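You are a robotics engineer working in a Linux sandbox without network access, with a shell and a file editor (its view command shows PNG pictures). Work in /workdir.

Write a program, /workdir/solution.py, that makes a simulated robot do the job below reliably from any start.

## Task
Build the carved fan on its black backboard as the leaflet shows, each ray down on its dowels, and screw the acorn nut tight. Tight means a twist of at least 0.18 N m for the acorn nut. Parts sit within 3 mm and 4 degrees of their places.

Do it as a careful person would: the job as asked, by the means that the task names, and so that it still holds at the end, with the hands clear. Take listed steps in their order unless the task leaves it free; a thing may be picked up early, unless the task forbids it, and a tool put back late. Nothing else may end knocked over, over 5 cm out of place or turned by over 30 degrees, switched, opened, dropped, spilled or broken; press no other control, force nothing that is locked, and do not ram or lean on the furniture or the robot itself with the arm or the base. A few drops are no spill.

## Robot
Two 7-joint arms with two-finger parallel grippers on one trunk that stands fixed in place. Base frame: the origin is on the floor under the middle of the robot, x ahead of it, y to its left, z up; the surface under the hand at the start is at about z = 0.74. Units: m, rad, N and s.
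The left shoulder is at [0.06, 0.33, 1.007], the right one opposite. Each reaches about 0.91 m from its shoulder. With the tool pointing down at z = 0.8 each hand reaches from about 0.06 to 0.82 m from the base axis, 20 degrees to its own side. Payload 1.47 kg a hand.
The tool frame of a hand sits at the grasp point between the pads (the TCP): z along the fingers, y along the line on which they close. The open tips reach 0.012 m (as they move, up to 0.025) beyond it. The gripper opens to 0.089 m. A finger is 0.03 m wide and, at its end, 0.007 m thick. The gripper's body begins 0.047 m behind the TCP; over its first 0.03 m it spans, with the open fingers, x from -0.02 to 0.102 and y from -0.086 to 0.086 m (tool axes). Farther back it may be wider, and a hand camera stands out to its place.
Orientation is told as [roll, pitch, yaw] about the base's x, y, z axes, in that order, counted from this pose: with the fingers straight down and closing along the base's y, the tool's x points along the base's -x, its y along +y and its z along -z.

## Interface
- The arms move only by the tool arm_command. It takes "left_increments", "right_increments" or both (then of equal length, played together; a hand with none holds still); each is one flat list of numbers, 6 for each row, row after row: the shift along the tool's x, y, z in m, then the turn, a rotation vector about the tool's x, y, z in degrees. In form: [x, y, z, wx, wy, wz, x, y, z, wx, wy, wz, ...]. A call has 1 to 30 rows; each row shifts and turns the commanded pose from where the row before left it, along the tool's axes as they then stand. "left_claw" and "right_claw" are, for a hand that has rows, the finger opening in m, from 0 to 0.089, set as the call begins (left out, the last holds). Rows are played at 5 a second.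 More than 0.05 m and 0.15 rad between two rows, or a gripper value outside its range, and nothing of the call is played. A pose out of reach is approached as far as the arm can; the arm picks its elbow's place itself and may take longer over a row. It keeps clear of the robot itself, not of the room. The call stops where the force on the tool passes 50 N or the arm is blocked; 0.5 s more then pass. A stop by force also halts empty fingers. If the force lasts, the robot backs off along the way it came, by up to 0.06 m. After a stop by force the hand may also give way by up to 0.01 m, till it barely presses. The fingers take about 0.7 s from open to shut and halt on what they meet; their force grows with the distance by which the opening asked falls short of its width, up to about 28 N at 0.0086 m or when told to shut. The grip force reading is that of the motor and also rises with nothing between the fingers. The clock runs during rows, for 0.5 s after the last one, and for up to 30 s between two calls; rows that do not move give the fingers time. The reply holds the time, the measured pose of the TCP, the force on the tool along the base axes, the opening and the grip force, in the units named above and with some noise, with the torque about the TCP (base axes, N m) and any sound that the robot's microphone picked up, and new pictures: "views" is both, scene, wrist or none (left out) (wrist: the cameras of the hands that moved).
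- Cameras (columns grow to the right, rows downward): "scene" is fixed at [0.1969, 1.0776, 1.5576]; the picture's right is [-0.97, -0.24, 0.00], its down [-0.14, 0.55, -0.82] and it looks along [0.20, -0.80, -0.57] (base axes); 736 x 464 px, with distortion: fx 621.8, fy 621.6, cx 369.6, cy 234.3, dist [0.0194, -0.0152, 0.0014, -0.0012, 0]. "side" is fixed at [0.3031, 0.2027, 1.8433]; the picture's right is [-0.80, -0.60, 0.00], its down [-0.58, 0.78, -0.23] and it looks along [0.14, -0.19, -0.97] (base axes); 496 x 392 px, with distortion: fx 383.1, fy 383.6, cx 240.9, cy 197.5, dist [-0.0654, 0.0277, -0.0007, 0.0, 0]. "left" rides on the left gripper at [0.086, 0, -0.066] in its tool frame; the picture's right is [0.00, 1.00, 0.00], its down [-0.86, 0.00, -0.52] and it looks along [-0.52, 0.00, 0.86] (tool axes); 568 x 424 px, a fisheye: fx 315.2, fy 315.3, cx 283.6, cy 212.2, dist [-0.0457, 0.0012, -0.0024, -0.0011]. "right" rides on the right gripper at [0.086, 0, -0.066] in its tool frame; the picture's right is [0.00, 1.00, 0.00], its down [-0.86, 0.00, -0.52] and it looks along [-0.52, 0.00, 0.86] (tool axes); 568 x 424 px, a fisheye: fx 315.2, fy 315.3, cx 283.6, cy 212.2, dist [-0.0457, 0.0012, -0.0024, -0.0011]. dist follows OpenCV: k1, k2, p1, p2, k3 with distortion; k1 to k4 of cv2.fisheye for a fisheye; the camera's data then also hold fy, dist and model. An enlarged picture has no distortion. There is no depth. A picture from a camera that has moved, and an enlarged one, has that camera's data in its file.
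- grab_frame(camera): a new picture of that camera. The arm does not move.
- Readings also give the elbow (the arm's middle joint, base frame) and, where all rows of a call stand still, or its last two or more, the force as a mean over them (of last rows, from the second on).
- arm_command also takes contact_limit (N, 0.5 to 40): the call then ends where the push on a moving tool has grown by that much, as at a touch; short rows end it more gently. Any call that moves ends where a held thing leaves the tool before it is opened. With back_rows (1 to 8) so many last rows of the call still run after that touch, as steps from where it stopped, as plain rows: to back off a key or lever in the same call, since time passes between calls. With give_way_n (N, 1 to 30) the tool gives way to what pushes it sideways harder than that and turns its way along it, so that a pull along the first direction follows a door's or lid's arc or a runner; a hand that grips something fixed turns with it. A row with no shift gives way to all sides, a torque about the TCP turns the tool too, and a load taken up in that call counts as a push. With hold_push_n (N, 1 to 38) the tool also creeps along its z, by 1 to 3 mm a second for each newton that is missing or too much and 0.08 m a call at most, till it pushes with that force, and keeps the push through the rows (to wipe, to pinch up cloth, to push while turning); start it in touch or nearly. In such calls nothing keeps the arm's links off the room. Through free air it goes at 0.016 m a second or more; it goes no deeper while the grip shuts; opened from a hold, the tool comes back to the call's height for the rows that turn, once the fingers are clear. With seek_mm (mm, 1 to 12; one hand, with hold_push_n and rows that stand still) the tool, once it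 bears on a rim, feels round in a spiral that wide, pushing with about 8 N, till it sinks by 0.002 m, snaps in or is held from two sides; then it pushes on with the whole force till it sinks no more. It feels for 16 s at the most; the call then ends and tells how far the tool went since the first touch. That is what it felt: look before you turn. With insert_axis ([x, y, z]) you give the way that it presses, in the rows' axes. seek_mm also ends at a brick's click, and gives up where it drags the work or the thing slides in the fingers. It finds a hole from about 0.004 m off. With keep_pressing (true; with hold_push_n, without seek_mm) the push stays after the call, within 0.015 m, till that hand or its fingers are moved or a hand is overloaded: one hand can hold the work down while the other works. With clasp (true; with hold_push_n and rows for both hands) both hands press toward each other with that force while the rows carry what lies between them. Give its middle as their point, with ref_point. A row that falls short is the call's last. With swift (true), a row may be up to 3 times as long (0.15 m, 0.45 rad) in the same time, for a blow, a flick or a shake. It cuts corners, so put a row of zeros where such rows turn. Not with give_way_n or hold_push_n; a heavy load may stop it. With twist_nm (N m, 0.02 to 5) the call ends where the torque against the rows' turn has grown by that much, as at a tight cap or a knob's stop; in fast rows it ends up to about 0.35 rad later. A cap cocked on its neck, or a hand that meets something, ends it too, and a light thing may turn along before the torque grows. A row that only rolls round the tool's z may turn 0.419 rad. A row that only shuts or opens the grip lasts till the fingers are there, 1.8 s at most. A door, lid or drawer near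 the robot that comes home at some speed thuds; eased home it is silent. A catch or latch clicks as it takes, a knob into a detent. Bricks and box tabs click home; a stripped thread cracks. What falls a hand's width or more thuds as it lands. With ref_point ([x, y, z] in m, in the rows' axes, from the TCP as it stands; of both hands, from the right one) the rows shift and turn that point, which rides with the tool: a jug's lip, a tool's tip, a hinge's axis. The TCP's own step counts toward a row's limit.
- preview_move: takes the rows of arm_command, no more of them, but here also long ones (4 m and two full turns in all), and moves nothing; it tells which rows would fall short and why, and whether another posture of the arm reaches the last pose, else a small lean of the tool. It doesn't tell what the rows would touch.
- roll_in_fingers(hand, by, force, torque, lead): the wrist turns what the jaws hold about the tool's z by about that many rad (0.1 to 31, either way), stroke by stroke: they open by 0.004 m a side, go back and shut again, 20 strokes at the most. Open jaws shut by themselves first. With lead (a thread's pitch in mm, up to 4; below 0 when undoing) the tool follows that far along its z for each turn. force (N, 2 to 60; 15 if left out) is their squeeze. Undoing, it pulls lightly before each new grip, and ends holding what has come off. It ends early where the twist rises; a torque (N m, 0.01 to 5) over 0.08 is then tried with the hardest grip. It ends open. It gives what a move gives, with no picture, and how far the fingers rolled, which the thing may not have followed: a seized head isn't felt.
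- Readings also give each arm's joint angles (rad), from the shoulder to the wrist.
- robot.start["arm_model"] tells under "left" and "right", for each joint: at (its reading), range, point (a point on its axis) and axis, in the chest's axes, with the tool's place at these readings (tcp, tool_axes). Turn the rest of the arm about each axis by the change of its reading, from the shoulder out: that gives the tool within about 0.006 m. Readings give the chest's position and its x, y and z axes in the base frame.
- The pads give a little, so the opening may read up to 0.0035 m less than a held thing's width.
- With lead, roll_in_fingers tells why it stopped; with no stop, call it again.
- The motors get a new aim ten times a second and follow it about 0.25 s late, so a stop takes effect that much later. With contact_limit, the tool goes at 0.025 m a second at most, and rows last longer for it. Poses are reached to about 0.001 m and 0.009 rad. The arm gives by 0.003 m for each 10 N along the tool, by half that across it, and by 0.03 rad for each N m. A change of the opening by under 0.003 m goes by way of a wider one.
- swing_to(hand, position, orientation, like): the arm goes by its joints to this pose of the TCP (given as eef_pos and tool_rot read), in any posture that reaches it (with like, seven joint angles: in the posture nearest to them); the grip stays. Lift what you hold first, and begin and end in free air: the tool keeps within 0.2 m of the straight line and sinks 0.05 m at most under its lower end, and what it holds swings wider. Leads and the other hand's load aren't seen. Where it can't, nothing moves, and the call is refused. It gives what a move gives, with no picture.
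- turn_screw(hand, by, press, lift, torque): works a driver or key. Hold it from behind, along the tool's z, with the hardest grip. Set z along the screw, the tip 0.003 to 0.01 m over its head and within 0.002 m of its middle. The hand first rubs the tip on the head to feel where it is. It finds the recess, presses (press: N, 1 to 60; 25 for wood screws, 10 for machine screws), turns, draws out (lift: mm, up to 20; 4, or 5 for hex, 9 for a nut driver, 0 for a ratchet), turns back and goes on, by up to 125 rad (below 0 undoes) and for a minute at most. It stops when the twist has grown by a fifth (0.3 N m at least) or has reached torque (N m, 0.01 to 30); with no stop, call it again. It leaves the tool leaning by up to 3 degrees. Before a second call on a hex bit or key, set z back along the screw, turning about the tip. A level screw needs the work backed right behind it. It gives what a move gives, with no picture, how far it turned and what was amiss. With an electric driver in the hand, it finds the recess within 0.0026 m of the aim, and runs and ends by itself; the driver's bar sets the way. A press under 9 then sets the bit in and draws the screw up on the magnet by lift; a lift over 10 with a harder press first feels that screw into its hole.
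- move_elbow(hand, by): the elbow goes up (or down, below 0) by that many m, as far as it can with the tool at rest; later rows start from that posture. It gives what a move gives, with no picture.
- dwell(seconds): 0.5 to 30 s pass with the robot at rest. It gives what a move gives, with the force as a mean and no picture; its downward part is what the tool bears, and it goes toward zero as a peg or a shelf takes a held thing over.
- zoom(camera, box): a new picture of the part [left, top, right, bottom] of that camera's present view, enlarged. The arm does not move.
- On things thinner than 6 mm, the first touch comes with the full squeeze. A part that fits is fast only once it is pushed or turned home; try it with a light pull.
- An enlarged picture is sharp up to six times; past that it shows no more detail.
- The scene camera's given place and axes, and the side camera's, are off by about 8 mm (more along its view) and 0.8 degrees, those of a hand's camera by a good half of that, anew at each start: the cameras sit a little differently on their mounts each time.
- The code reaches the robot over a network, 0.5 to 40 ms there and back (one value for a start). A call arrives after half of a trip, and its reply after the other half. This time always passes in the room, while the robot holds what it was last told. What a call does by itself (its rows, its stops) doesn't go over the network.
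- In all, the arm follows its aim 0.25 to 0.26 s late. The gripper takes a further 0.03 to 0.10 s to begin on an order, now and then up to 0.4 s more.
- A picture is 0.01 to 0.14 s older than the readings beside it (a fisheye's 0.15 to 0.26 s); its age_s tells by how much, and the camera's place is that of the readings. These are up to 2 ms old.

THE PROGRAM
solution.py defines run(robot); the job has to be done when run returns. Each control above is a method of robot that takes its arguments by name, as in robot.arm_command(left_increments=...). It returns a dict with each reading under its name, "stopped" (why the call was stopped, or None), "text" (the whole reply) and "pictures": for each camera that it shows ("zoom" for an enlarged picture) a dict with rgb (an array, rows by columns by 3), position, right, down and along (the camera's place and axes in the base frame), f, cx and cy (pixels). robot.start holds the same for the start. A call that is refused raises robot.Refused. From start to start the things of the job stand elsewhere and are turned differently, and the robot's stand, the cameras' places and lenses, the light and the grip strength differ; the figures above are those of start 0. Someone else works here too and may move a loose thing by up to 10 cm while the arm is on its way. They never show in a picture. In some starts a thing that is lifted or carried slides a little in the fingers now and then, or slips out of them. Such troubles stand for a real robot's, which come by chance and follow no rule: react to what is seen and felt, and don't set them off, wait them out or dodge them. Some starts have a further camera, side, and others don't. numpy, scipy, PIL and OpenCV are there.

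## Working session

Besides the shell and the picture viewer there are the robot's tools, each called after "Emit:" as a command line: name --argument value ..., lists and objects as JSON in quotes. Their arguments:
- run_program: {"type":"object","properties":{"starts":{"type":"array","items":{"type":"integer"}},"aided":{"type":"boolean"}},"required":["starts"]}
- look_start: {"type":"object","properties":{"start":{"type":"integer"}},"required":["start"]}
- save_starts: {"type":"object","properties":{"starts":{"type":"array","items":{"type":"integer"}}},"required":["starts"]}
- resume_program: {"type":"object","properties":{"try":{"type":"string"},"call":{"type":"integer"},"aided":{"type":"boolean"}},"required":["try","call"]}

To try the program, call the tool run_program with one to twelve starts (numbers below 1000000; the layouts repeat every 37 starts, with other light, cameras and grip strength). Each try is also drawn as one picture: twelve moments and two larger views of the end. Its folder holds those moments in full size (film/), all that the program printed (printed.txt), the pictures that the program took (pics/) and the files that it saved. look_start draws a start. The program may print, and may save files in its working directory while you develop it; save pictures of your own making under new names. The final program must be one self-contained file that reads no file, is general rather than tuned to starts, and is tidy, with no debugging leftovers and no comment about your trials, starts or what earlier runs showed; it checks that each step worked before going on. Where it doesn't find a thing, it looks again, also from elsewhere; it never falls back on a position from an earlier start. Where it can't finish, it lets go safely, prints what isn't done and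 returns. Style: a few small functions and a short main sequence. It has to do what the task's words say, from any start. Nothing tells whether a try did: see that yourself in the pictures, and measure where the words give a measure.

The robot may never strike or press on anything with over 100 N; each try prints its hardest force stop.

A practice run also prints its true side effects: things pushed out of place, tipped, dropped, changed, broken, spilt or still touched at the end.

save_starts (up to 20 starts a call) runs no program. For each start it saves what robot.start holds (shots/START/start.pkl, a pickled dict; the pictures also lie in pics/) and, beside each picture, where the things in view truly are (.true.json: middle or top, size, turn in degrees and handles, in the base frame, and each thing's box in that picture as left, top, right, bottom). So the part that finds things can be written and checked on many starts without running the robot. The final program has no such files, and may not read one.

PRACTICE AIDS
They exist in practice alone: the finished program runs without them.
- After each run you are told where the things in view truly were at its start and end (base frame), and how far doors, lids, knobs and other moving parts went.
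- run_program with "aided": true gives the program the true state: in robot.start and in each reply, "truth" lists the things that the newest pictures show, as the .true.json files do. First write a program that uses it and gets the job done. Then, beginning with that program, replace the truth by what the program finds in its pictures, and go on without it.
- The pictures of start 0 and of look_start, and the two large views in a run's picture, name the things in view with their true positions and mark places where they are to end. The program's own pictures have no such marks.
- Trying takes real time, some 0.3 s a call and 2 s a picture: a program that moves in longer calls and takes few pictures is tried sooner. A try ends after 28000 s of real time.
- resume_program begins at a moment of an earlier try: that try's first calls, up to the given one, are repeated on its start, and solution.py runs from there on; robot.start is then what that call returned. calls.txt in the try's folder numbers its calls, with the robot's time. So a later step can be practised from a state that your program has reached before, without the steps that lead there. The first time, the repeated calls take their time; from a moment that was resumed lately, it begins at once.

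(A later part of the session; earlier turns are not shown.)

Emit:
run_program --starts '[2,3,7,9,10,11,24,30,34,36]'

```text
start 2: the program ran to its end; ended at 60 s after 38 calls; force stops 0; side effects: none; picture: runs/007_start2/film.png
truly, at the start (base frame, m): half-round backboard middle [0.626, 0.031, 0.774], turned -13.0 degrees; shortest walnut ray middle [0.766, 0.232, 0.757], turned -6.0 degrees; short walnut ray middle [0.787, 0.347, 0.754], turned 179.0 degrees; long walnut ray middle [0.537, 0.288, 0.756], turned 0.0 degrees; longest walnut ray middle [0.544, 0.41, 0.756], turned 0.0 degrees; long walnut ray middle [0.537, 0.349, 0.756], turned 0.0 degrees; short walnut ray middle [0.53, 0.227, 0.756], turned 0.0 degrees; shortest walnut ray middle [0.683, 0.288, 0.756], turned 0.0 degrees; short lime ray middle [0.586, -0.501, 0.747], turned 150.0 degrees; middle cherry ray middle [0.521, -0.167, 0.756], turned 0.0 degrees; long lime ray middle [0.528, -0.353, 0.756], turned 0.0 degrees; long lime ray middle [0.528, -0.291, 0.756], turned 0.0 degrees; middle cherry ray middle [0.521, -0.229, 0.756], turned 0.0 degrees; short lime ray middle [0.654, -0.167, 0.756], turned 0.0 degrees; half-round hub middle [0.731, -0.293, 0.755], turned 133.0 degrees; acorn nut middle [0.556, -0.413, 0.756], turned 153.0 degrees
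truly, at the end (base frame, m): half-round backboard middle [0.626, 0.031, 0.774], turned -13.0 degrees; shortest walnut ray middle [0.766, 0.232, 0.757], turned -6.0 degrees; short walnut ray middle [0.787, 0.347, 0.754], turned 179.0 degrees; long walnut ray middle [0.537, 0.288, 0.756], turned 0.0 degrees; longest walnut ray middle [0.544, 0.41, 0.756], turned 0.0 degrees; long walnut ray middle [0.537, 0.349, 0.756], turned 0.0 degrees; short walnut ray middle [0.53, 0.227, 0.756], turned 0.0 degrees; shortest walnut ray middle [0.683, 0.288, 0.756], turned 0.0 degrees; short lime ray middle [0.586, -0.501, 0.747], turned 150.0 degrees; middle cherry ray middle [0.521, -0.167, 0.756], turned 0.0 degrees; long lime ray middle [0.528, -0.353, 0.756], turned 0.0 degrees; long lime ray middle [0.528, -0.291, 0.756], turned 0.0 degrees; middle cherry ray middle [0.521, -0.229, 0.756], turned 0.0 degrees; short lime ray middle [0.654, -0.167, 0.756], turned 0.0 degrees; half-round hub middle [0.731, -0.293, 0.755], turned 133.0 degrees; acorn nut middle [0.556, -0.413, 0.756], turned 153.0 degrees
left 4 [ 1.5 -2.8  0.   0.3 -3.6  6.7  0.9 -1.4 -0.7 38.5] 0.8627925746569814 2138
left [0.483 0.015 0.74 ] err [ 0.2 -0.4  0.5] [ 1.33 -0.28 -0.68  2.44 -0.31  0.59  0.22] 180.0
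left [0.485 0.266 0.74 ] err [-0.3  0.   0.7] [ 0.79 -0.72 -0.64  2.71 -0.63  0.76  0.46] 180.0
left [0.477 0.515 0.74 ] err [-0.4 -0.   1.2] [ 0.44 -0.69 -0.83  2.62 -0.76  0.79  0.56] 180.0
left [0.687 0.522 0.74 ] err [-0.3  0.1  0.3] [ 1.84 -0.4  -2.04  1.94 -0.55  0.72  0.37] 180.0
left [0.695 0.272 0.74 ] err [1.  0.3 1.4] [ 2.09 -0.4  -1.9   2.01 -0.59  0.71  0.4 ] 180.0
right 4 [-0.5  3.2 -2.5  3.9  1.7 -1.6 -0.9 -0.5  0.7  4. ] 0.886744966442953 2114
right [0.483 0.015 0.74 ] err [-1.5 -0.4  1.2] [ 0.66 -0.14  0.02  2.39  0.02  0.54 -0.02] 180.0
right [ 0.501 -0.235  0.74 ] err [-1.1  0.6  0.7] [ 0.37 -0.48 -0.17  2.68 -0.14  0.59  0.1 ] 180.0
right [ 0.508 -0.485  0.74 ] err [-0.5  0.5  1.7] [ 0.01 -0.41 -0.35  2.61 -0.25  0.57  0.18] 180.0
right [ 0.718 -0.479  0.74 ] err [-1.1 -0.4  1.4] [ 0.1   0.29 -0.35  1.89  0.16  0.64 -0.11] 180.0
right [ 0.711 -0.229  0.74 ] err [-1.7  0.1  1.7] [ 0.32  0.22 -0.18  1.96  0.06  0.61 -0.04] 180.0
real 122 cpu 9

start 3: the program ran to its end; ended at 60 s after 39 calls; force stops 0; side effects: none; picture: runs/007_start3/film.png
truly, at the start (base frame, m): half-round backboard middle [0.709, 0.13, 0.774], turned -90.0 degrees; shortest walnut ray middle [0.733, 0.327, 0.756], turned 0.0 degrees; short walnut ray middle [0.798, 0.492, 0.756], turned -49.0 degrees; long walnut ray middle [0.587, 0.388, 0.756], turned 0.0 degrees; longest walnut ray middle [0.594, 0.51, 0.756], turned 0.0 degrees; long walnut ray middle [0.587, 0.449, 0.756], turned 0.0 degrees; short walnut ray middle [0.58, 0.327, 0.756], turned 0.0 degrees; shortest walnut ray middle [0.733, 0.388, 0.756], turned 0.0 degrees; short lime ray middle [0.704, -0.129, 0.756], turned 0.0 degrees; middle cherry ray middle [0.529, 0.042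, 0.747], turned -60.0 degrees; long lime ray middle [0.611, -0.295, 0.753], turned 161.0 degrees; long lime ray middle [0.578, -0.191, 0.756], turned 0.0 degrees; middle cherry ray middle [0.532, -0.104, 0.756], turned 28.0 degrees; short lime ray middle [0.704, -0.067, 0.756], turned 0.0 degrees; half-round hub middle [0.748, -0.222, 0.755], turned -90.0 degrees; acorn nut middle [0.832, -0.212, 0.756], turned -123.0 degrees
truly, at the end (base frame, m): half-round backboard middle [0.709, 0.13, 0.774], turned -90.0 degrees; shortest walnut ray middle [0.733, 0.327, 0.756], turned 0.0 degrees; short walnut ray middle [0.798, 0.492, 0.756], turned -49.0 degrees; long walnut ray middle [0.587, 0.388, 0.756], turned 0.0 degrees; longest walnut ray middle [0.594, 0.51, 0.756], turned 0.0 degrees; long walnut ray middle [0.587, 0.449, 0.756], turned 0.0 degrees; short walnut ray middle [0.58, 0.327, 0.756], turned 0.0 degrees; shortest walnut ray middle [0.733, 0.388, 0.756], turned 0.0 degrees; short lime ray middle [0.704, -0.129, 0.756], turned 0.0 degrees; middle cherry ray middle [0.529, 0.042, 0.747], turned -60.0 degrees; long lime ray middle [0.611, -0.295, 0.753], turned 161.0 degrees; long lime ray middle [0.578, -0.191, 0.756], turned 0.0 degrees; middle cherry ray middle [0.532, -0.104, 0.756], turned 28.0 degrees; short lime ray middle [0.704, -0.067, 0.756], turned 0.0 degrees; half-round hub middle [0.748, -0.222, 0.755], turned -90.0 degrees; acorn nut middle [0.832, -0.212, 0.756], turned -123.0 degrees
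left 4 [ 1.4 -2.7 -7.  -1.2 -1.2  2.6 13.1 -1.6  1.4  0.8] 0.8417508417508418 2000
left [0.56  0.104 0.74 ] err [ 0.6  0.4 -1. ] [ 2.17  0.58 -1.84  2.33  0.86  0.79 -0.61] 180.0
left [0.524 0.352 0.74 ] err [-0.9  0.3 -0.4] [ 2.12  0.73 -2.22  2.61  0.86  0.82 -0.64] 180.0
left [0.478 0.597 0.74 ] err [-1.1  1.   0.7] [ 1.63  0.52 -2.22  2.53  0.68  0.68 -0.5 ] 180.0
left [0.685 0.636 0.74 ] err [-1.   1.6  0. ] [ 0.36  0.5  -0.95  1.79  0.6   0.76 -0.39] 180.0
left [0.731 0.39  0.74 ] err [ 0.7  1.3 -0.1] [ 0.71  0.38 -0.88  1.89  0.47  0.69 -0.31] 180.0
right 4 [  2.3  -5.  -12.   -0.4   7.3   8.6   1.6   1.    0.3   1.1] 0.7665970772442589 1836
right [0.562 0.105 0.74 ] err [-0.2 -1.1  0.6] [-0.19  0.38  0.99  1.96 -0.53  0.67  0.36] 180.0
right [ 0.617 -0.139  0.74 ] err [-0.3 -0.3  0.7] [-0.76 -0.02  1.1   2.27  0.03  0.54 -0.01] 179.0
right [ 0.663 -0.385  0.74 ] err [ 0.1  1.  -1.1] [-0.91  0.06  0.83  2.2  -0.08  0.55  0.06] 180.0
right [ 0.87  -0.346  0.74 ] err [-1.6 -1.5  1.9] [-0.4   0.83  0.64  1.18 -0.58  0.94  0.28] 180.0
right [ 0.824 -0.1    0.74 ] err [-1.4  1.   0.3] [-0.18  0.81  0.75  1.26 -0.66  0.94  0.33] 180.0
real 118 cpu 8

start 7: the program ran to its end; ended at 57 s after 38 calls; force stops 0; side effects: none; picture: runs/007_start7/film.png
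truly, at the start (base frame, m): half-round backboard middle [0.66, -0.07, 0.774], turned -90.0 degrees; shortest walnut ray middle [0.683, 0.127, 0.756], turned 0.0 degrees; short walnut ray middle [0.793, 0.206, 0.747], turned 90.0 degrees; long walnut ray middle [0.521, 0.17, 0.756], turned -179.0 degrees; longest walnut ray middle [0.544, 0.31, 0.756], turned 0.0 degrees; long walnut ray middle [0.537, 0.249, 0.756], turned 0.0 degrees; short walnut ray middle [0.53, 0.127, 0.756], turned 0.0 degrees; shortest walnut ray middle [0.67, 0.251, 0.756], turned -84.0 degrees; short lime ray middle [0.654, -0.329, 0.756], turned 0.0 degrees; middle cherry ray middle [0.473, 0.003, 0.747], turned -122.0 degrees; long lime ray middle [0.534, -0.582, 0.747], turned -20.0 degrees; long lime ray middle [0.528, -0.391, 0.756], turned 0.0 degrees; middle cherry ray middle [0.521, -0.329, 0.756], turned 0.0 degrees; short lime ray middle [0.773, -0.323, 0.747], turned -50.0 degrees; half-round hub middle [0.664, -0.508, 0.752], turned 98.0 degrees; acorn nut middle [0.515, -0.148, 0.756], turned -98.0 degrees
truly, at the end (base frame, m): half-round backboard middle [0.66, -0.07, 0.774], turned -90.0 degrees; shortest walnut ray middle [0.683, 0.127, 0.756], turned 0.0 degrees; short walnut ray middle [0.793, 0.206, 0.747], turned 90.0 degrees; long walnut ray middle [0.521, 0.17, 0.756], turned -179.0 degrees; longest walnut ray middle [0.544, 0.31, 0.756], turned 0.0 degrees; long walnut ray middle [0.537, 0.249, 0.756], turned 0.0 degrees; short walnut ray middle [0.53, 0.127, 0.756], turned 0.0 degrees; shortest walnut ray middle [0.67, 0.251, 0.756], turned -84.0 degrees; short lime ray middle [0.654, -0.329, 0.756], turned 0.0 degrees; middle cherry ray middle [0.473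, 0.003, 0.747], turned -122.0 degrees; long lime ray middle [0.534, -0.582, 0.747], turned -20.0 degrees; long lime ray middle [0.528, -0.391, 0.756], turned 0.0 degrees; middle cherry ray middle [0.521, -0.329, 0.756], turned 0.0 degrees; short lime ray middle [0.773, -0.323, 0.747], turned -50.0 degrees; half-round hub middle [0.664, -0.508, 0.752], turned 98.0 degrees; acorn nut middle [0.515, -0.148, 0.756], turned -98.0 degrees
left 4 [ 0.8 -4.5 -1.7 -4.1 -6.8  2.7  3.8 -2.4  0.8  0. ] 0.785501066098081 1842
left [ 0.508 -0.055  0.74 ] err [-0.7 -0.  -0.4] [ 1.33 -0.02 -0.62  2.24 -0.02  0.56  0.01] 180.0
left [0.545 0.192 0.74 ] err [-0.7  1.   0.5] [ 1.01 -0.39 -0.72  2.51 -0.44  0.62  0.32] 180.0
left [0.572 0.441 0.74 ] err [-0.3 -0.9  0.2] [ 0.73 -0.37 -0.92  2.44 -0.51  0.64  0.37] 180.0
left [0.781 0.418 0.74 ] err [-1.1  1.8  0.6] [ 0.56  0.56 -0.83  1.64  0.57  0.8  -0.34] 180.0
left [0.754 0.17  0.74 ] err [-0.6  0.6 -0.6] [ 0.88  0.49 -0.77  1.72  0.48  0.76 -0.3 ] 180.0
right 4 [ 1.1 -2.3  2.7  2.7 -3.6 -1.2  0.8  1.  -0.4  8.2] 0.8019930675909879 1851
right [ 0.509 -0.054  0.74 ] err [-0.6  0.6  0.7] [ 0.57 -0.22 -0.02  2.45 -0.    0.57  0.  ] 180.0
right [ 0.493 -0.304  0.74 ] err [0.4 1.2 1.3] [ 0.24 -0.59 -0.19  2.73 -0.18  0.64  0.13] 180.0
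right [ 0.466 -0.553  0.74 ] err [-0.6  1.4 -0.2] [-0.11 -0.5  -0.39  2.64 -0.31  0.63  0.23] 180.0
right [ 0.675 -0.575  0.74 ] err [-1.4 -0.3  0.2] [ 0.04  0.22 -0.44  1.96  0.15  0.64 -0.1 ] 180.0
right [ 0.701 -0.326  0.74 ] err [-1.6 -0.1  1.4] [ 0.25  0.15 -0.25  2.04  0.06  0.61 -0.04] 180.0
real 98 cpu 7

start 9: the program ran to its end; ended at 60 s after 38 calls; force stops 0; side effects: none; picture: runs/007_start9/film.png
truly, at the start (base frame, m): half-round backboard middle [0.71, -0.07, 0.774], turned -90.0 degrees; shortest walnut ray middle [0.733, 0.127, 0.756], turned 0.0 degrees; short walnut ray middle [0.758, 0.283, 0.756], turned -83.0 degrees; long walnut ray middle [0.49, 0.149, 0.747], turned -84.0 degrees; longest walnut ray middle [0.576, 0.296, 0.756], turned 3.0 degrees; long walnut ray middle [0.587, 0.249, 0.756], turned 0.0 degrees; short walnut ray middle [0.552, 0.059, 0.752], turned 98.0 degrees; shortest walnut ray middle [0.733, 0.188, 0.756], turned 0.0 degrees; short lime ray middle [0.696, -0.337, 0.756], turned 1.0 degrees; middle cherry ray middle [0.563, -0.276, 0.756], turned 1.0 degrees; long lime ray middle [0.57, -0.494, 0.756], turned 132.0 degrees; long lime ray middle [0.571, -0.4, 0.756], turned 1.0 degrees; middle cherry ray middle [0.563, -0.338, 0.756], turned 1.0 degrees; short lime ray middle [0.535, -0.099, 0.747], turned -54.0 degrees; half-round hub middle [0.749, -0.425, 0.755], turned 7.0 degrees; acorn nut middle [0.832, -0.326, 0.756], turned 51.0 degrees
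truly, at the end (base frame, m): half-round backboard middle [0.71, -0.07, 0.774], turned -90.0 degrees; shortest walnut ray middle [0.733, 0.127, 0.756], turned 0.0 degrees; short walnut ray middle [0.758, 0.283, 0.756], turned -83.0 degrees; long walnut ray middle [0.49, 0.149, 0.747], turned -84.0 degrees; longest walnut ray middle [0.576, 0.296, 0.756], turned 3.0 degrees; long walnut ray middle [0.587, 0.249, 0.756], turned 0.0 degrees; short walnut ray middle [0.552, 0.059, 0.752], turned 98.0 degrees; shortest walnut ray middle [0.733, 0.188, 0.756], turned 0.0 degrees; short lime ray middle [0.696, -0.337, 0.756], turned 1.0 degrees; middle cherry ray middle [0.563, -0.276, 0.756], turned 1.0 degrees; long lime ray middle [0.57, -0.494, 0.756], turned 132.0 degrees; long lime ray middle [0.571, -0.4, 0.756], turned 1.0 degrees; middle cherry ray middle [0.563, -0.338, 0.756], turned 1.0 degrees; short lime ray middle [0.535, -0.099, 0.747], turned -54.0 degrees; half-round hub middle [0.749, -0.425, 0.755], turned 7.0 degrees; acorn nut middle [0.832, -0.326, 0.756], turned 51.0 degrees
left 4 [ 0.   4.8 -2.3  8.9  3.5 -3.8  7.6 -1.6  2.3 14.6] 0.8910256410256411 2085
left [ 0.558 -0.055  0.74 ] err [ 0.7 -0.3 -0.7] [ 1.03  0.13 -0.39  2.07  0.09  0.6  -0.07] 180.0
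left [0.592 0.193 0.74 ] err [ 0.2  0.4 -0.2] [ 0.79 -0.15 -0.54  2.37 -0.13  0.55  0.09] 180.0
left [0.617 0.442 0.74 ] err [-0.3 -2.1 -0. ] [ 0.61 -0.1  -0.82  2.3  -0.12  0.56  0.07] 179.0
left [0.826 0.422 0.74 ] err [ 0.9 -1.  -0.2] [ 0.32  0.69 -0.63  1.36  0.51  0.88 -0.27] 180.0
left [0.801 0.173 0.74 ] err [ 0.3 -0.3  0.5] [ 0.62  0.62 -0.55  1.45  0.42  0.82 -0.24] 180.0
right 4 [  1.8  -3.   10.4   3.5  -2.9   3.4   1.3  -1.7  -2.4 -14. ] 0.8242290748898679 1871
right [ 0.559 -0.056  0.74 ] err [-1.  -0.7 -0.5] [ 0.4  -0.09  0.11  2.29  0.01  0.59 -0.  ] 180.0
right [ 0.545 -0.306  0.74 ] err [ 0.9 -0.3 -0.9] [ 0.18 -0.39 -0.12  2.56 -0.09  0.61  0.07] 180.0
right [ 0.52  -0.554  0.74 ] err [ 1.5 -0.5  1.4] [-0.13 -0.3  -0.32  2.48 -0.16  0.6   0.13] 180.0
right [ 0.729 -0.575  0.74 ] err [ 2.  -0.   0.5] [-0.1   0.38 -0.29  1.7   0.16  0.73 -0.1 ] 180.0
right [ 0.753 -0.327  0.74 ] err [ 0.7 -1.   1.4] [ 0.14  0.31 -0.14  1.79  0.06  0.69 -0.03] 180.0
real 118 cpu 8

start 10: the program ran to its end; ended at 62 s after 39 calls; force stops 0; side effects: none; picture: runs/007_start10/film.png
truly, at the start (base frame, m): half-round backboard middle [0.516, 0.488, 0.774], turned -45.0 degrees; shortest walnut ray middle [0.399, 0.367, 0.747], turned 107.0 degrees; short walnut ray middle [0.33, 0.754, 0.756], turned -122.0 degrees; long walnut ray middle [0.247, 0.583, 0.756], turned 45.0 degrees; longest walnut ray middle [0.165, 0.675, 0.756], turned 45.0 degrees; long walnut ray middle [0.204, 0.626, 0.756], turned 45.0 degrees; short walnut ray middle [0.285, 0.535, 0.756], turned 45.0 degrees; shortest walnut ray middle [0.35, 0.687, 0.756], turned 45.0 degrees; short lime ray middle [0.586, 0.282, 0.756], turned -136.0 degrees; middle cherry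 ray middle [0.474, 0.252, 0.752], turned -60.0 degrees; long lime ray middle [0.723, 0.13, 0.756], turned -120.0 degrees; long lime ray middle [0.65, 0.168, 0.756], turned 45.0 degrees; middle cherry ray middle [0.601, 0.206, 0.756], turned 45.0 degrees; short lime ray middle [0.786, 0.384, 0.747], turned -31.0 degrees; half-round hub middle [0.734, 0.294, 0.755], turned 21.0 degrees; acorn nut middle [0.858, 0.198, 0.756], turned -66.0 degrees
truly, at the end (base frame, m): half-round backboard middle [0.516, 0.488, 0.774], turned -45.0 degrees; shortest walnut ray middle [0.399, 0.367, 0.747], turned 107.0 degrees; short walnut ray middle [0.33, 0.754, 0.756], turned -122.0 degrees; long walnut ray middle [0.247, 0.583, 0.756], turned 45.0 degrees; longest walnut ray middle [0.165, 0.675, 0.756], turned 45.0 degrees; long walnut ray middle [0.204, 0.626, 0.756], turned 45.0 degrees; short walnut ray middle [0.285, 0.535, 0.756], turned 45.0 degrees; shortest walnut ray middle [0.35, 0.687, 0.756], turned 45.0 degrees; short lime ray middle [0.586, 0.282, 0.756], turned -136.0 degrees; middle cherry ray middle [0.474, 0.252, 0.752], turned -60.0 degrees; long lime ray middle [0.723, 0.13, 0.756], turned -120.0 degrees; long lime ray middle [0.65, 0.168, 0.756], turned 45.0 degrees; middle cherry ray middle [0.601, 0.206, 0.756], turned 45.0 degrees; short lime ray middle [0.786, 0.384, 0.747], turned -31.0 degrees; half-round hub middle [0.734, 0.294, 0.755], turned 21.0 degrees; acorn nut middle [0.858, 0.198, 0.756], turned -66.0 degrees
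left 4 [1.6 2.6 0.8 9.7 7.6 2.1 7.5 3.3 0.9 0.9] 0.8072390572390572 1918
left [0.405 0.383 0.74 ] err [ 1.8  0.8 -0.4] [-0.26 -0.99  0.1   2.94  0.13  0.84 -0.11] 179.0
left [0.241 0.571 0.74 ] err [ 0.6 -0.2 -1.6] [-0.87 -1.3  -0.09  3.03 -0.1   1.06  0.06] 179.0
left [0.069 0.753 0.74 ] err [-0.   0.7 -0.6] [-1.29 -0.64 -0.28  2.76 -0.26  0.66  0.18] 179.0
left [0.222 0.897 0.74 ] err [1.5 0.5 1.4] [-1.    0.   -0.3   2.22  0.01  0.57 -0.02] 179.0
left [0.394 0.716 0.74 ] err [-0.4 -0.3  1.8] [-0.77 -0.27 -0.1   2.51 -0.04  0.55  0.02] 179.0
right 3 [  2.9  -3.2   1.3  -8.7  -1.3   9.1   0.1  -1.3   2.3 -10.2] 0.7510706638115632 1403
right [0.406 0.382 0.74 ] err [-1.7  6.5  2.7] [ 0.83  0.74  0.44  1.21 -0.36  0.93  0.19] 179.0
right [0.585 0.207 0.74 ] err [ 0.5 -0.6 -2.2] [ 0.51  0.54  0.37  1.5  -0.26  0.79  0.16] 180.0
right [0.756 0.025 0.74 ] err [-0.1  1.4 -0.1] [ 0.3   0.65  0.25  1.32 -0.2   0.85  0.1 ] 180.0
right [0.909 0.169 0.74 ] err [-0.   0.5  1.2] [ 0.45  0.95  0.08  1.26 -0.34  0.06  0.26] 180.0
right [0.738 0.351 0.74 ] err [ 0.4  1.1 -1.3] [ 0.66  0.97  0.22  1.05 -0.32  0.46  0.18] 180.0
real 103 cpu 7

start 11: the program ran to its end; ended at 60 s after 38 calls; force stops 0; side effects: none; picture: runs/007_start11/film.png
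truly, at the start (base frame, m): half-round backboard middle [0.609, 0.03, 0.774], turned -90.0 degrees; shortest walnut ray middle [0.633, 0.227, 0.756], turned 0.0 degrees; short walnut ray middle [0.737, 0.334, 0.751], turned 96.0 degrees; long walnut ray middle [0.487, 0.288, 0.756], turned 0.0 degrees; longest walnut ray middle [0.538, 0.409, 0.756], turned -6.0 degrees; long walnut ray middle [0.453, 0.354, 0.756], turned -3.0 degrees; short walnut ray middle [0.43, 0.152, 0.752], turned 106.0 degrees; shortest walnut ray middle [0.634, 0.317, 0.756], turned -57.0 degrees; short lime ray middle [0.604, -0.232, 0.756], turned 1.0 degrees; middle cherry ray middle [0.47, -0.172, 0.756], turned 1.0 degrees; long lime ray middle [0.4, -0.363, 0.752], turned 94.0 degrees; long lime ray middle [0.475, -0.254, 0.756], turned 164.0 degrees; middle cherry ray middle [0.428, 0.004, 0.747], turned -127.0 degrees; short lime ray middle [0.603, -0.17, 0.756], turned 1.0 degrees; half-round hub middle [0.611, -0.375, 0.755], turned -111.0 degrees; acorn nut middle [0.736, -0.302, 0.756], turned -126.0 degrees
truly, at the end (base frame, m): half-round backboard middle [0.609, 0.03, 0.774], turned -90.0 degrees; shortest walnut ray middle [0.633, 0.227, 0.756], turned 0.0 degrees; short walnut ray middle [0.737, 0.334, 0.751], turned 96.0 degrees; long walnut ray middle [0.487, 0.288, 0.756], turned 0.0 degrees; longest walnut ray middle [0.538, 0.409, 0.756], turned -6.0 degrees; long walnut ray middle [0.453, 0.354, 0.756], turned -3.0 degrees; short walnut ray middle [0.43, 0.152, 0.752], turned 106.0 degrees; shortest walnut ray middle [0.634, 0.317, 0.756], turned -57.0 degrees; short lime ray middle [0.604, -0.232, 0.756], turned 1.0 degrees; middle cherry ray middle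 [0.47, -0.172, 0.756], turned 1.0 degrees; long lime ray middle [0.4, -0.363, 0.752], turned 94.0 degrees; long lime ray middle [0.475, -0.254, 0.756], turned 164.0 degrees; middle cherry ray middle [0.428, 0.004, 0.747], turned -127.0 degrees; short lime ray middle [0.603, -0.17, 0.756], turned 1.0 degrees; half-round hub middle [0.611, -0.375, 0.755], turned -111.0 degrees; acorn nut middle [0.736, -0.302, 0.756], turned -126.0 degrees
left 4 [ 1.4  0.7 -7.5 -6.2 -5.4 -9.7 11.   1.9 -1.   8.2] 0.7547488391726467 1788
left [0.458 0.024 0.74 ] err [ 0.7 -0.  -0.7] [ 1.34 -0.35 -0.68  2.52 -0.4   0.59  0.3 ] 180.0
left [0.455 0.274 0.74 ] err [ 0.6 -0.1  0.4] [ 0.77 -0.84 -0.63  2.79 -0.69  0.82  0.51] 180.0
left [0.442 0.523 0.74 ] err [ 0.5 -0.4 -0.3] [ 0.37 -0.81 -0.82  2.7  -0.83  0.84  0.61] 180.0
left [0.652 0.534 0.74 ] err [-0.5  0.9 -0.9] [ 1.66 -0.33 -1.92  2.07 -0.52  0.66  0.37] 180.0
left [0.665 0.285 0.74 ] err [1.  0.4 0. ] [ 1.89 -0.32 -1.76  2.14 -0.54  0.64  0.38] 180.0
right 4 [  0.9  -1.5   2.5  -0.1  -3.5   7.   -1.   -0.7   1.3 -11.3] 0.9075738125802311 2121
right [0.457 0.023 0.74 ] err [-0.5 -0.1  0.8] [ 0.6  -0.21  0.12  2.44  0.04  0.56 -0.03] 180.0
right [ 0.48  -0.226  0.74 ] err [ 0.2 -0.  -0.5] [ 0.32 -0.58 -0.08  2.73 -0.07  0.64  0.06] 180.0
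right [ 0.492 -0.476  0.74 ] err [-0.6  0.6  0.8] [-0.08 -0.5  -0.26  2.66 -0.2   0.62  0.15] 180.0
right [ 0.702 -0.465  0.74 ] err [-0.5  0.2  0.9] [ 0.04  0.2  -0.26  1.97  0.09  0.62 -0.07] 180.0
right [ 0.689 -0.216  0.74 ] err [ 0.2 -0.9  1. ] [ 0.25  0.15 -0.07  2.03  0.02  0.61 -0.01] 180.0
real 116 cpu 8

start 24: the program ran to its end; ended at 59 s after 38 calls; force stops 0; side effects: none; picture: runs/007_start24/film.png
truly, at the start (base frame, m): half-round backboard middle [0.559, 0.08, 0.774], turned -90.0 degrees; shortest walnut ray middle [0.583, 0.277, 0.756], turned 0.0 degrees; short walnut ray middle [0.642, 0.407, 0.756], turned 161.0 degrees; long walnut ray middle [0.347, 0.129, 0.747], turned -78.0 degrees; longest walnut ray middle [0.444, 0.46, 0.756], turned 0.0 degrees; long walnut ray middle [0.437, 0.399, 0.756], turned 0.0 degrees; short walnut ray middle [0.43, 0.277, 0.756], turned 0.0 degrees; shortest walnut ray middle [0.583, 0.338, 0.756], turned 0.0 degrees; short lime ray middle [0.554, -0.179, 0.756], turned 0.0 degrees; middle cherry ray middle [0.421, -0.117, 0.756], turned 0.0 degrees; long lime ray middle [0.43, -0.397, 0.747], turned 169.0 degrees; long lime ray middle [0.429, -0.288, 0.756], turned 79.0 degrees; middle cherry ray middle [0.421, -0.179, 0.756], turned 0.0 degrees; short lime ray middle [0.554, -0.117, 0.756], turned 0.0 degrees; half-round hub middle [0.693, -0.199, 0.746], turned -100.0 degrees; acorn nut middle [0.365, -0.023, 0.756], turned 0.0 degrees
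truly, at the end (base frame, m): half-round backboard middle [0.559, 0.08, 0.774], turned -90.0 degrees; shortest walnut ray middle [0.583, 0.277, 0.756], turned 0.0 degrees; short walnut ray middle [0.642, 0.407, 0.756], turned 161.0 degrees; long walnut ray middle [0.347, 0.129, 0.747], turned -78.0 degrees; longest walnut ray middle [0.444, 0.46, 0.756], turned 0.0 degrees; long walnut ray middle [0.437, 0.399, 0.756], turned 0.0 degrees; short walnut ray middle [0.43, 0.277, 0.756], turned 0.0 degrees; shortest walnut ray middle [0.583, 0.338, 0.756], turned 0.0 degrees; short lime ray middle [0.554, -0.179, 0.756], turned 0.0 degrees; middle cherry ray middle [0.421, -0.117, 0.756], turned 0.0 degrees; long lime ray middle [0.43, -0.397, 0.747], turned 169.0 degrees; long lime ray middle [0.429, -0.288, 0.756], turned 79.0 degrees; middle cherry ray middle [0.421, -0.179, 0.756], turned 0.0 degrees; short lime ray middle [0.554, -0.117, 0.756], turned 0.0 degrees; half-round hub middle [0.693, -0.199, 0.746], turned -100.0 degrees; acorn nut middle [0.365, -0.023, 0.756], turned 0.0 degrees
left 4 [ 2.5  5.1  1.1 -1.3  9.3 -3.  12.2  7.2 -0.7 -2.9] 0.766750418760469 1831
left [0.409 0.06  0.74 ] err [ 0.5  0.2 -0.1] [ 1.68 -0.87 -0.94  2.62 -0.94  0.95  0.68] 179.0
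left [0.383 0.309 0.74 ] err [ 0.8  0.1 -0.2] [ 0.92 -1.44 -0.7   2.9  -0.92  1.36  0.72] 179.0
left [0.346 0.557 0.74 ] err [ 0.1 -0.3  0.4] [ 0.48 -1.49 -0.87  2.79 -1.15  1.5   0.87] 179.0
left [0.554 0.587 0.74 ] err [ 0.7  0.1 -0.1] [ 1.19 -1.16 -1.29  2.2  -1.33  1.3   0.82] 179.0
left [0.591 0.34  0.74 ] err [ 1.6 -0.4  0.4] [ 1.55 -1.11 -1.25  2.3  -1.28  1.25  0.82] 179.0
right 4 [  5.7   2.5  -9.8  -1.4 -14.6   7.5   0.3  -0.6   0.2 -12.5] 0.7301848049281314 1778
right [0.41 0.06 0.74] err [ 0.8 -0.3 -0.1] [ 0.71 -0.2   0.14  2.46  0.04  0.53 -0.03] 180.0
right [ 0.456 -0.186  0.74 ] err [ 0.3  0.4 -0.3] [ 0.41 -0.6  -0.06  2.78 -0.06  0.6   0.05] 180.0
right [ 0.492 -0.433  0.74 ] err [ 0.4  0.3 -0.9] [-0.02 -0.51 -0.23  2.71 -0.2   0.59  0.15] 180.0
right [ 0.7   -0.403  0.74 ] err [ 0.9 -0.8 -0.4] [ 0.11  0.19 -0.23  2.02  0.06  0.59 -0.04] 180.0
right [ 0.664 -0.156  0.74 ] err [-0.1 -0.6  0.1] [ 0.32  0.13 -0.04  2.09 -0.    0.57  0.01] 180.0
real 116 cpu 8

start 30: the program ran to its end; ended at 58 s after 38 calls; force stops 0; side effects: none; picture: runs/007_start30/film.png
truly, at the start (base frame, m): half-round backboard middle [0.609, 0.08, 0.774], turned -90.0 degrees; shortest walnut ray middle [0.633, 0.277, 0.756], turned 0.0 degrees; short walnut ray middle [0.721, 0.438, 0.756], turned -17.0 degrees; long walnut ray middle [0.487, 0.338, 0.756], turned 0.0 degrees; longest walnut ray middle [0.494, 0.46, 0.756], turned 0.0 degrees; long walnut ray middle [0.487, 0.399, 0.756], turned 0.0 degrees; short walnut ray middle [0.48, 0.277, 0.756], turned 0.0 degrees; shortest walnut ray middle [0.65, 0.33, 0.756], turned 7.0 degrees; short lime ray middle [0.726, -0.232, 0.747], turned 123.0 degrees; middle cherry ray middle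 [0.456, -0.428, 0.747], turned 63.0 degrees; long lime ray middle [0.478, -0.303, 0.756], turned 0.0 degrees; long lime ray middle [0.478, -0.241, 0.756], turned 0.0 degrees; middle cherry ray middle [0.471, -0.179, 0.756], turned 0.0 degrees; short lime ray middle [0.604, -0.117, 0.756], turned 0.0 degrees; half-round hub middle [0.427, -0.08, 0.754], turned 75.0 degrees; acorn nut middle [0.736, -0.16, 0.754], turned 158.0 degrees
truly, at the end (base frame, m): half-round backboard middle [0.609, 0.08, 0.774], turned -90.0 degrees; shortest walnut ray middle [0.633, 0.277, 0.756], turned 0.0 degrees; short walnut ray middle [0.721, 0.438, 0.756], turned -17.0 degrees; long walnut ray middle [0.487, 0.338, 0.756], turned 0.0 degrees; longest walnut ray middle [0.494, 0.46, 0.756], turned 0.0 degrees; long walnut ray middle [0.487, 0.399, 0.756], turned 0.0 degrees; short walnut ray middle [0.48, 0.277, 0.756], turned 0.0 degrees; shortest walnut ray middle [0.65, 0.33, 0.756], turned 7.0 degrees; short lime ray middle [0.726, -0.232, 0.747], turned 123.0 degrees; middle cherry ray middle [0.456, -0.428, 0.747], turned 63.0 degrees; long lime ray middle [0.478, -0.303, 0.756], turned 0.0 degrees; long lime ray middle [0.478, -0.241, 0.756], turned 0.0 degrees; middle cherry ray middle [0.471, -0.179, 0.756], turned 0.0 degrees; short lime ray middle [0.604, -0.117, 0.756], turned 0.0 degrees; half-round hub middle [0.427, -0.08, 0.754], turned 75.0 degrees; acorn nut middle [0.736, -0.16, 0.754], turned 158.0 degrees
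left 4 [ 3.3  1.  -4.8 -1.3  4.2  3.8 14.8  6.3 -0.4 -9.3] 0.8367690366007573 1989
left [0.46  0.061 0.74 ] err [-0.4  0.1  0. ] [ 1.18 -0.43 -0.6   2.58 -0.42  0.61  0.3 ] 180.0
left [0.436 0.311 0.74 ] err [ 0.1 -0.3 -0.8] [ 0.6  -0.96 -0.56  2.86 -0.65  0.88  0.47] 179.0
left [0.403 0.558 0.74 ] err [-0.4  0.1  0.4] [ 0.2  -0.88 -0.77  2.74 -0.83  0.89  0.6 ] 179.0
left [0.611 0.586 0.74 ] err [ 0.4 -0.   0.2] [ 1.39 -0.27 -1.79  2.14 -0.44  0.63  0.3 ] 180.0
left [0.645 0.338 0.74 ] err [-0.1  0.2 -0.8] [ 1.47 -0.17 -1.47  2.24 -0.3   0.58  0.21] 179.0
right 4 [  0.4   1.8  -7.2   8.8  11.8 -10.4  -0.7   1.5  -0.4  21.4] 0.8361888842457167 2001
right [0.459 0.063 0.74 ] err [ 0.4 -0.3 -0.4] [ 0.38 -0.11  0.4   2.35  0.07  0.54 -0.04] 180.0
right [ 0.503 -0.184  0.74 ] err [0.1 0.9 0.7] [ 0.17 -0.43  0.16  2.66  0.12  0.56 -0.08] 180.0
right [ 0.536 -0.432  0.74 ] err [-0.4  0.4  0.7] [-0.18 -0.35 -0.02  2.59 -0.02  0.55  0.02] 179.0
right [ 0.744 -0.403  0.74 ] err [ 0.4 -1.3  0.4] [-0.11  0.31  0.02  1.85 -0.01  0.64  0.02] 179.0
right [ 0.711 -0.155  0.74 ] err [ 0.4  0.  -1.4] [ 0.11  0.26  0.17  1.91 -0.09  0.62  0.07] 180.0
real 118 cpu 8

start 34: the program ran to its end; ended at 60 s after 38 calls; force stops 0; side effects: none; picture: runs/007_start34/film.png
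truly, at the start (base frame, m): half-round backboard middle [0.61, -0.02, 0.774], turned -90.0 degrees; shortest walnut ray middle [0.633, 0.177, 0.756], turned 0.0 degrees; short walnut ray middle [0.64, 0.299, 0.756], turned 0.0 degrees; long walnut ray middle [0.487, 0.238, 0.756], turned 0.0 degrees; longest walnut ray middle [0.49, 0.346, 0.756], turned 0.0 degrees; long walnut ray middle [0.487, 0.299, 0.756], turned 0.0 degrees; short walnut ray middle [0.749, 0.127, 0.747], turned 90.0 degrees; shortest walnut ray middle [0.633, 0.238, 0.756], turned 0.0 degrees; short lime ray middle [0.61, -0.294, 0.756], turned 1.0 degrees; middle cherry ray middle [0.476, -0.234, 0.756], turned 1.0 degrees; long lime ray middle [0.554, -0.474, 0.753], turned -42.0 degrees; long lime ray middle [0.428, -0.367, 0.756], turned 54.0 degrees; middle cherry ray middle [0.432, -0.051, 0.747], turned 77.0 degrees; short lime ray middle [0.609, -0.232, 0.756], turned 1.0 degrees; half-round hub middle [0.655, -0.387, 0.755], turned -89.0 degrees; acorn nut middle [0.708, -0.289, 0.76], turned 39.0 degrees
truly, at the end (base frame, m): half-round backboard middle [0.61, -0.02, 0.774], turned -90.0 degrees; shortest walnut ray middle [0.633, 0.177, 0.756], turned 0.0 degrees; short walnut ray middle [0.64, 0.299, 0.756], turned 0.0 degrees; long walnut ray middle [0.487, 0.238, 0.756], turned 0.0 degrees; longest walnut ray middle [0.49, 0.346, 0.756], turned 0.0 degrees; long walnut ray middle [0.487, 0.299, 0.756], turned 0.0 degrees; short walnut ray middle [0.749, 0.127, 0.747], turned 90.0 degrees; shortest walnut ray middle [0.633, 0.238, 0.756], turned 0.0 degrees; short lime ray middle [0.61, -0.294, 0.756], turned 1.0 degrees; middle cherry ray middle [0.476, -0.234,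 0.756], turned 1.0 degrees; long lime ray middle [0.554, -0.474, 0.753], turned -42.0 degrees; long lime ray middle [0.428, -0.367, 0.756], turned 54.0 degrees; middle cherry ray middle [0.432, -0.051, 0.747], turned 77.0 degrees; short lime ray middle [0.609, -0.232, 0.756], turned 1.0 degrees; half-round hub middle [0.655, -0.387, 0.755], turned -89.0 degrees; acorn nut middle [0.708, -0.289, 0.76], turned 39.0 degrees
left 4 [-1.3 -0.3 15.3 -4.5 -6.9  9.7  4.7  3.1 -1.5 -8.4] 0.8158923143725575 1879
left [ 0.458 -0.015  0.74 ] err [-1.   0.4  1.1] [ 1.36 -0.26 -0.62  2.4  -0.27  0.62  0.21] 181.0
left [0.476 0.234 0.74 ] err [-0.8 -0.7  0.1] [ 0.85 -0.71 -0.59  2.68 -0.57  0.8   0.43] 180.0
left [0.485 0.484 0.74 ] err [-0.8 -0.8  1.2] [ 0.51 -0.7  -0.8   2.59 -0.72  0.83  0.54] 180.0
left [0.695 0.477 0.74 ] err [ 0.5 -0.5  0.5] [ 1.91 -0.39 -2.03  1.92 -0.53  0.75  0.36] 181.0
left [0.686 0.227 0.74 ] err [-1.2 -1.1  0.5] [ 2.15 -0.36 -1.89  2.   -0.54  0.72  0.38] 180.0
right 4 [ -2.3   2.3 -10.   -4.4   9.1  -5.6   0.1   0.2   2.5  13.7] 0.7327478042659975 1752
right [ 0.458 -0.015  0.74 ] err [-0.6 -0.3  0.1] [ 0.74 -0.26 -0.08  2.52 -0.04  0.53  0.02] 180.0
right [ 0.46  -0.265  0.74 ] err [-0.4  0.5 -0. ] [ 0.33 -0.68 -0.19  2.82 -0.2   0.65  0.14] 180.0
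right [ 0.452 -0.515  0.74 ] err [-1.   1.   0.2] [-0.09 -0.58 -0.38  2.74 -0.35  0.62  0.25] 180.0
right [ 0.661 -0.522  0.74 ] err [-0.4  0.5  0.3] [ 0.12  0.16 -0.45  2.08  0.12  0.57 -0.09] 180.0
right [ 0.67  -0.272  0.74 ] err [ 0.3 -0.1  0.3] [ 0.33  0.09 -0.24  2.15  0.04  0.56 -0.03] 180.0
real 117 cpu 9

start 36: the program ran to its end; ended at 60 s after 38 calls; force stops 0; side effects: none; picture: runs/007_start36/film.png
truly, at the start (base frame, m): half-round backboard middle [0.61, -0.02, 0.774], turned -90.0 degrees; shortest walnut ray middle [0.633, 0.177, 0.756], turned 0.0 degrees; short walnut ray middle [0.64, 0.299, 0.756], turned 0.0 degrees; long walnut ray middle [0.731, 0.344, 0.755], turned -177.0 degrees; longest walnut ray middle [0.494, 0.36, 0.756], turned 0.0 degrees; long walnut ray middle [0.537, 0.246, 0.756], turned -173.0 degrees; short walnut ray middle [0.425, 0.132, 0.754], turned 70.0 degrees; shortest walnut ray middle [0.776, 0.214, 0.747], turned 97.0 degrees; short lime ray middle [0.569, -0.274, 0.756], turned -4.0 degrees; middle cherry ray middle [0.444, -0.235, 0.756], turned 10.0 degrees; long lime ray middle [0.524, -0.435, 0.754], turned 0.0 degrees; long lime ray middle [0.478, -0.341, 0.756], turned 0.0 degrees; middle cherry ray middle [0.429, -0.023, 0.747], turned 110.0 degrees; short lime ray middle [0.718, -0.27, 0.752], turned -180.0 degrees; half-round hub middle [0.648, -0.435, 0.755], turned 77.0 degrees; acorn nut middle [0.473, -0.498, 0.756], turned 20.0 degrees
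truly, at the end (base frame, m): half-round backboard middle [0.61, -0.02, 0.774], turned -90.0 degrees; shortest walnut ray middle [0.633, 0.177, 0.756], turned 0.0 degrees; short walnut ray middle [0.64, 0.299, 0.756], turned 0.0 degrees; long walnut ray middle [0.731, 0.344, 0.755], turned -177.0 degrees; longest walnut ray middle [0.494, 0.36, 0.756], turned 0.0 degrees; long walnut ray middle [0.537, 0.246, 0.756], turned -173.0 degrees; short walnut ray middle [0.425, 0.132, 0.754], turned 70.0 degrees; shortest walnut ray middle [0.776, 0.214, 0.747], turned 97.0 degrees; short lime ray middle [0.569, -0.274, 0.756], turned -4.0 degrees; middle cherry ray middle [0.444, -0.235, 0.756], turned 10.0 degrees; long lime ray middle [0.524, -0.435, 0.754], turned 0.0 degrees; long lime ray middle [0.478, -0.341, 0.756], turned 0.0 degrees; middle cherry ray middle [0.429, -0.023, 0.747], turned 110.0 degrees; short lime ray middle [0.718, -0.27, 0.752], turned -180.0 degrees; half-round hub middle [0.648, -0.435, 0.755], turned 77.0 degrees; acorn nut middle [0.473, -0.498, 0.756], turned 20.0 degrees
left 4 [-1.9  1.3 -2.2 -1.2 -5.   4.7  9.  -2.2  0.7  0.4] 0.8824023519529609 2101
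left [ 0.458 -0.015  0.74 ] err [1.2 0.7 1. ] [ 1.07 -0.21 -0.35  2.43 -0.14  0.56  0.11] 180.0
left [0.477 0.234 0.74 ] err [-0.1  0.4 -1. ] [ 0.66 -0.64 -0.44  2.73 -0.43  0.68  0.32] 180.0
left [0.485 0.484 0.74 ] err [ 0.3 -0.3 -0. ] [ 0.29 -0.57 -0.63  2.65 -0.54  0.68  0.4 ] 180.0
left [0.695 0.477 0.74 ] err [-0.2 -0.8  0.2] [ 0.54  0.28 -0.82  1.97  0.35  0.65 -0.23] 180.0
left [0.686 0.227 0.74 ] err [-0.6 -0.2  0.7] [ 0.79  0.18 -0.64  2.05  0.18  0.61 -0.12] 180.0
right 4 [-2.8  1.9 15.7  0.3 -1.3  7.2 -0.8  0.2 -1.2  0.6] 0.788922808547754 1809
right [ 0.458 -0.015  0.74 ] err [ 1.3 -0.6 -1.4] [ 0.55 -0.29  0.12  2.46  0.05  0.61 -0.04] 180.0
right [ 0.459 -0.265  0.74 ] err [ 1.1 -0.2 -1.2] [ 0.21 -0.69 -0.06  2.76 -0.05  0.73  0.03] 181.0
right [ 0.451 -0.515  0.74 ] err [ 1.   0.4 -1.8] [-0.21 -0.58 -0.23  2.68 -0.21  0.69  0.15] 181.0
right [ 0.661 -0.522  0.74 ] err [ 1.1  0.5 -1.2] [-0.07  0.13 -0.25  2.02  0.05  0.65 -0.04] 180.0
right [ 0.669 -0.272  0.74 ] err [ 0.9  0.1 -0.8] [ 0.14  0.06 -0.05  2.09  0.01  0.64 -0.01] 180.0
real 119 cpu 8
```

```bash
ls /workdir/runs
```

```text
002_start1
004_start0
005_start0
006_start0
007_start10
007_start11
007_start2
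007_start24
007_start3
007_start30
007_start34
007_start36
007_start7
007_start9
```

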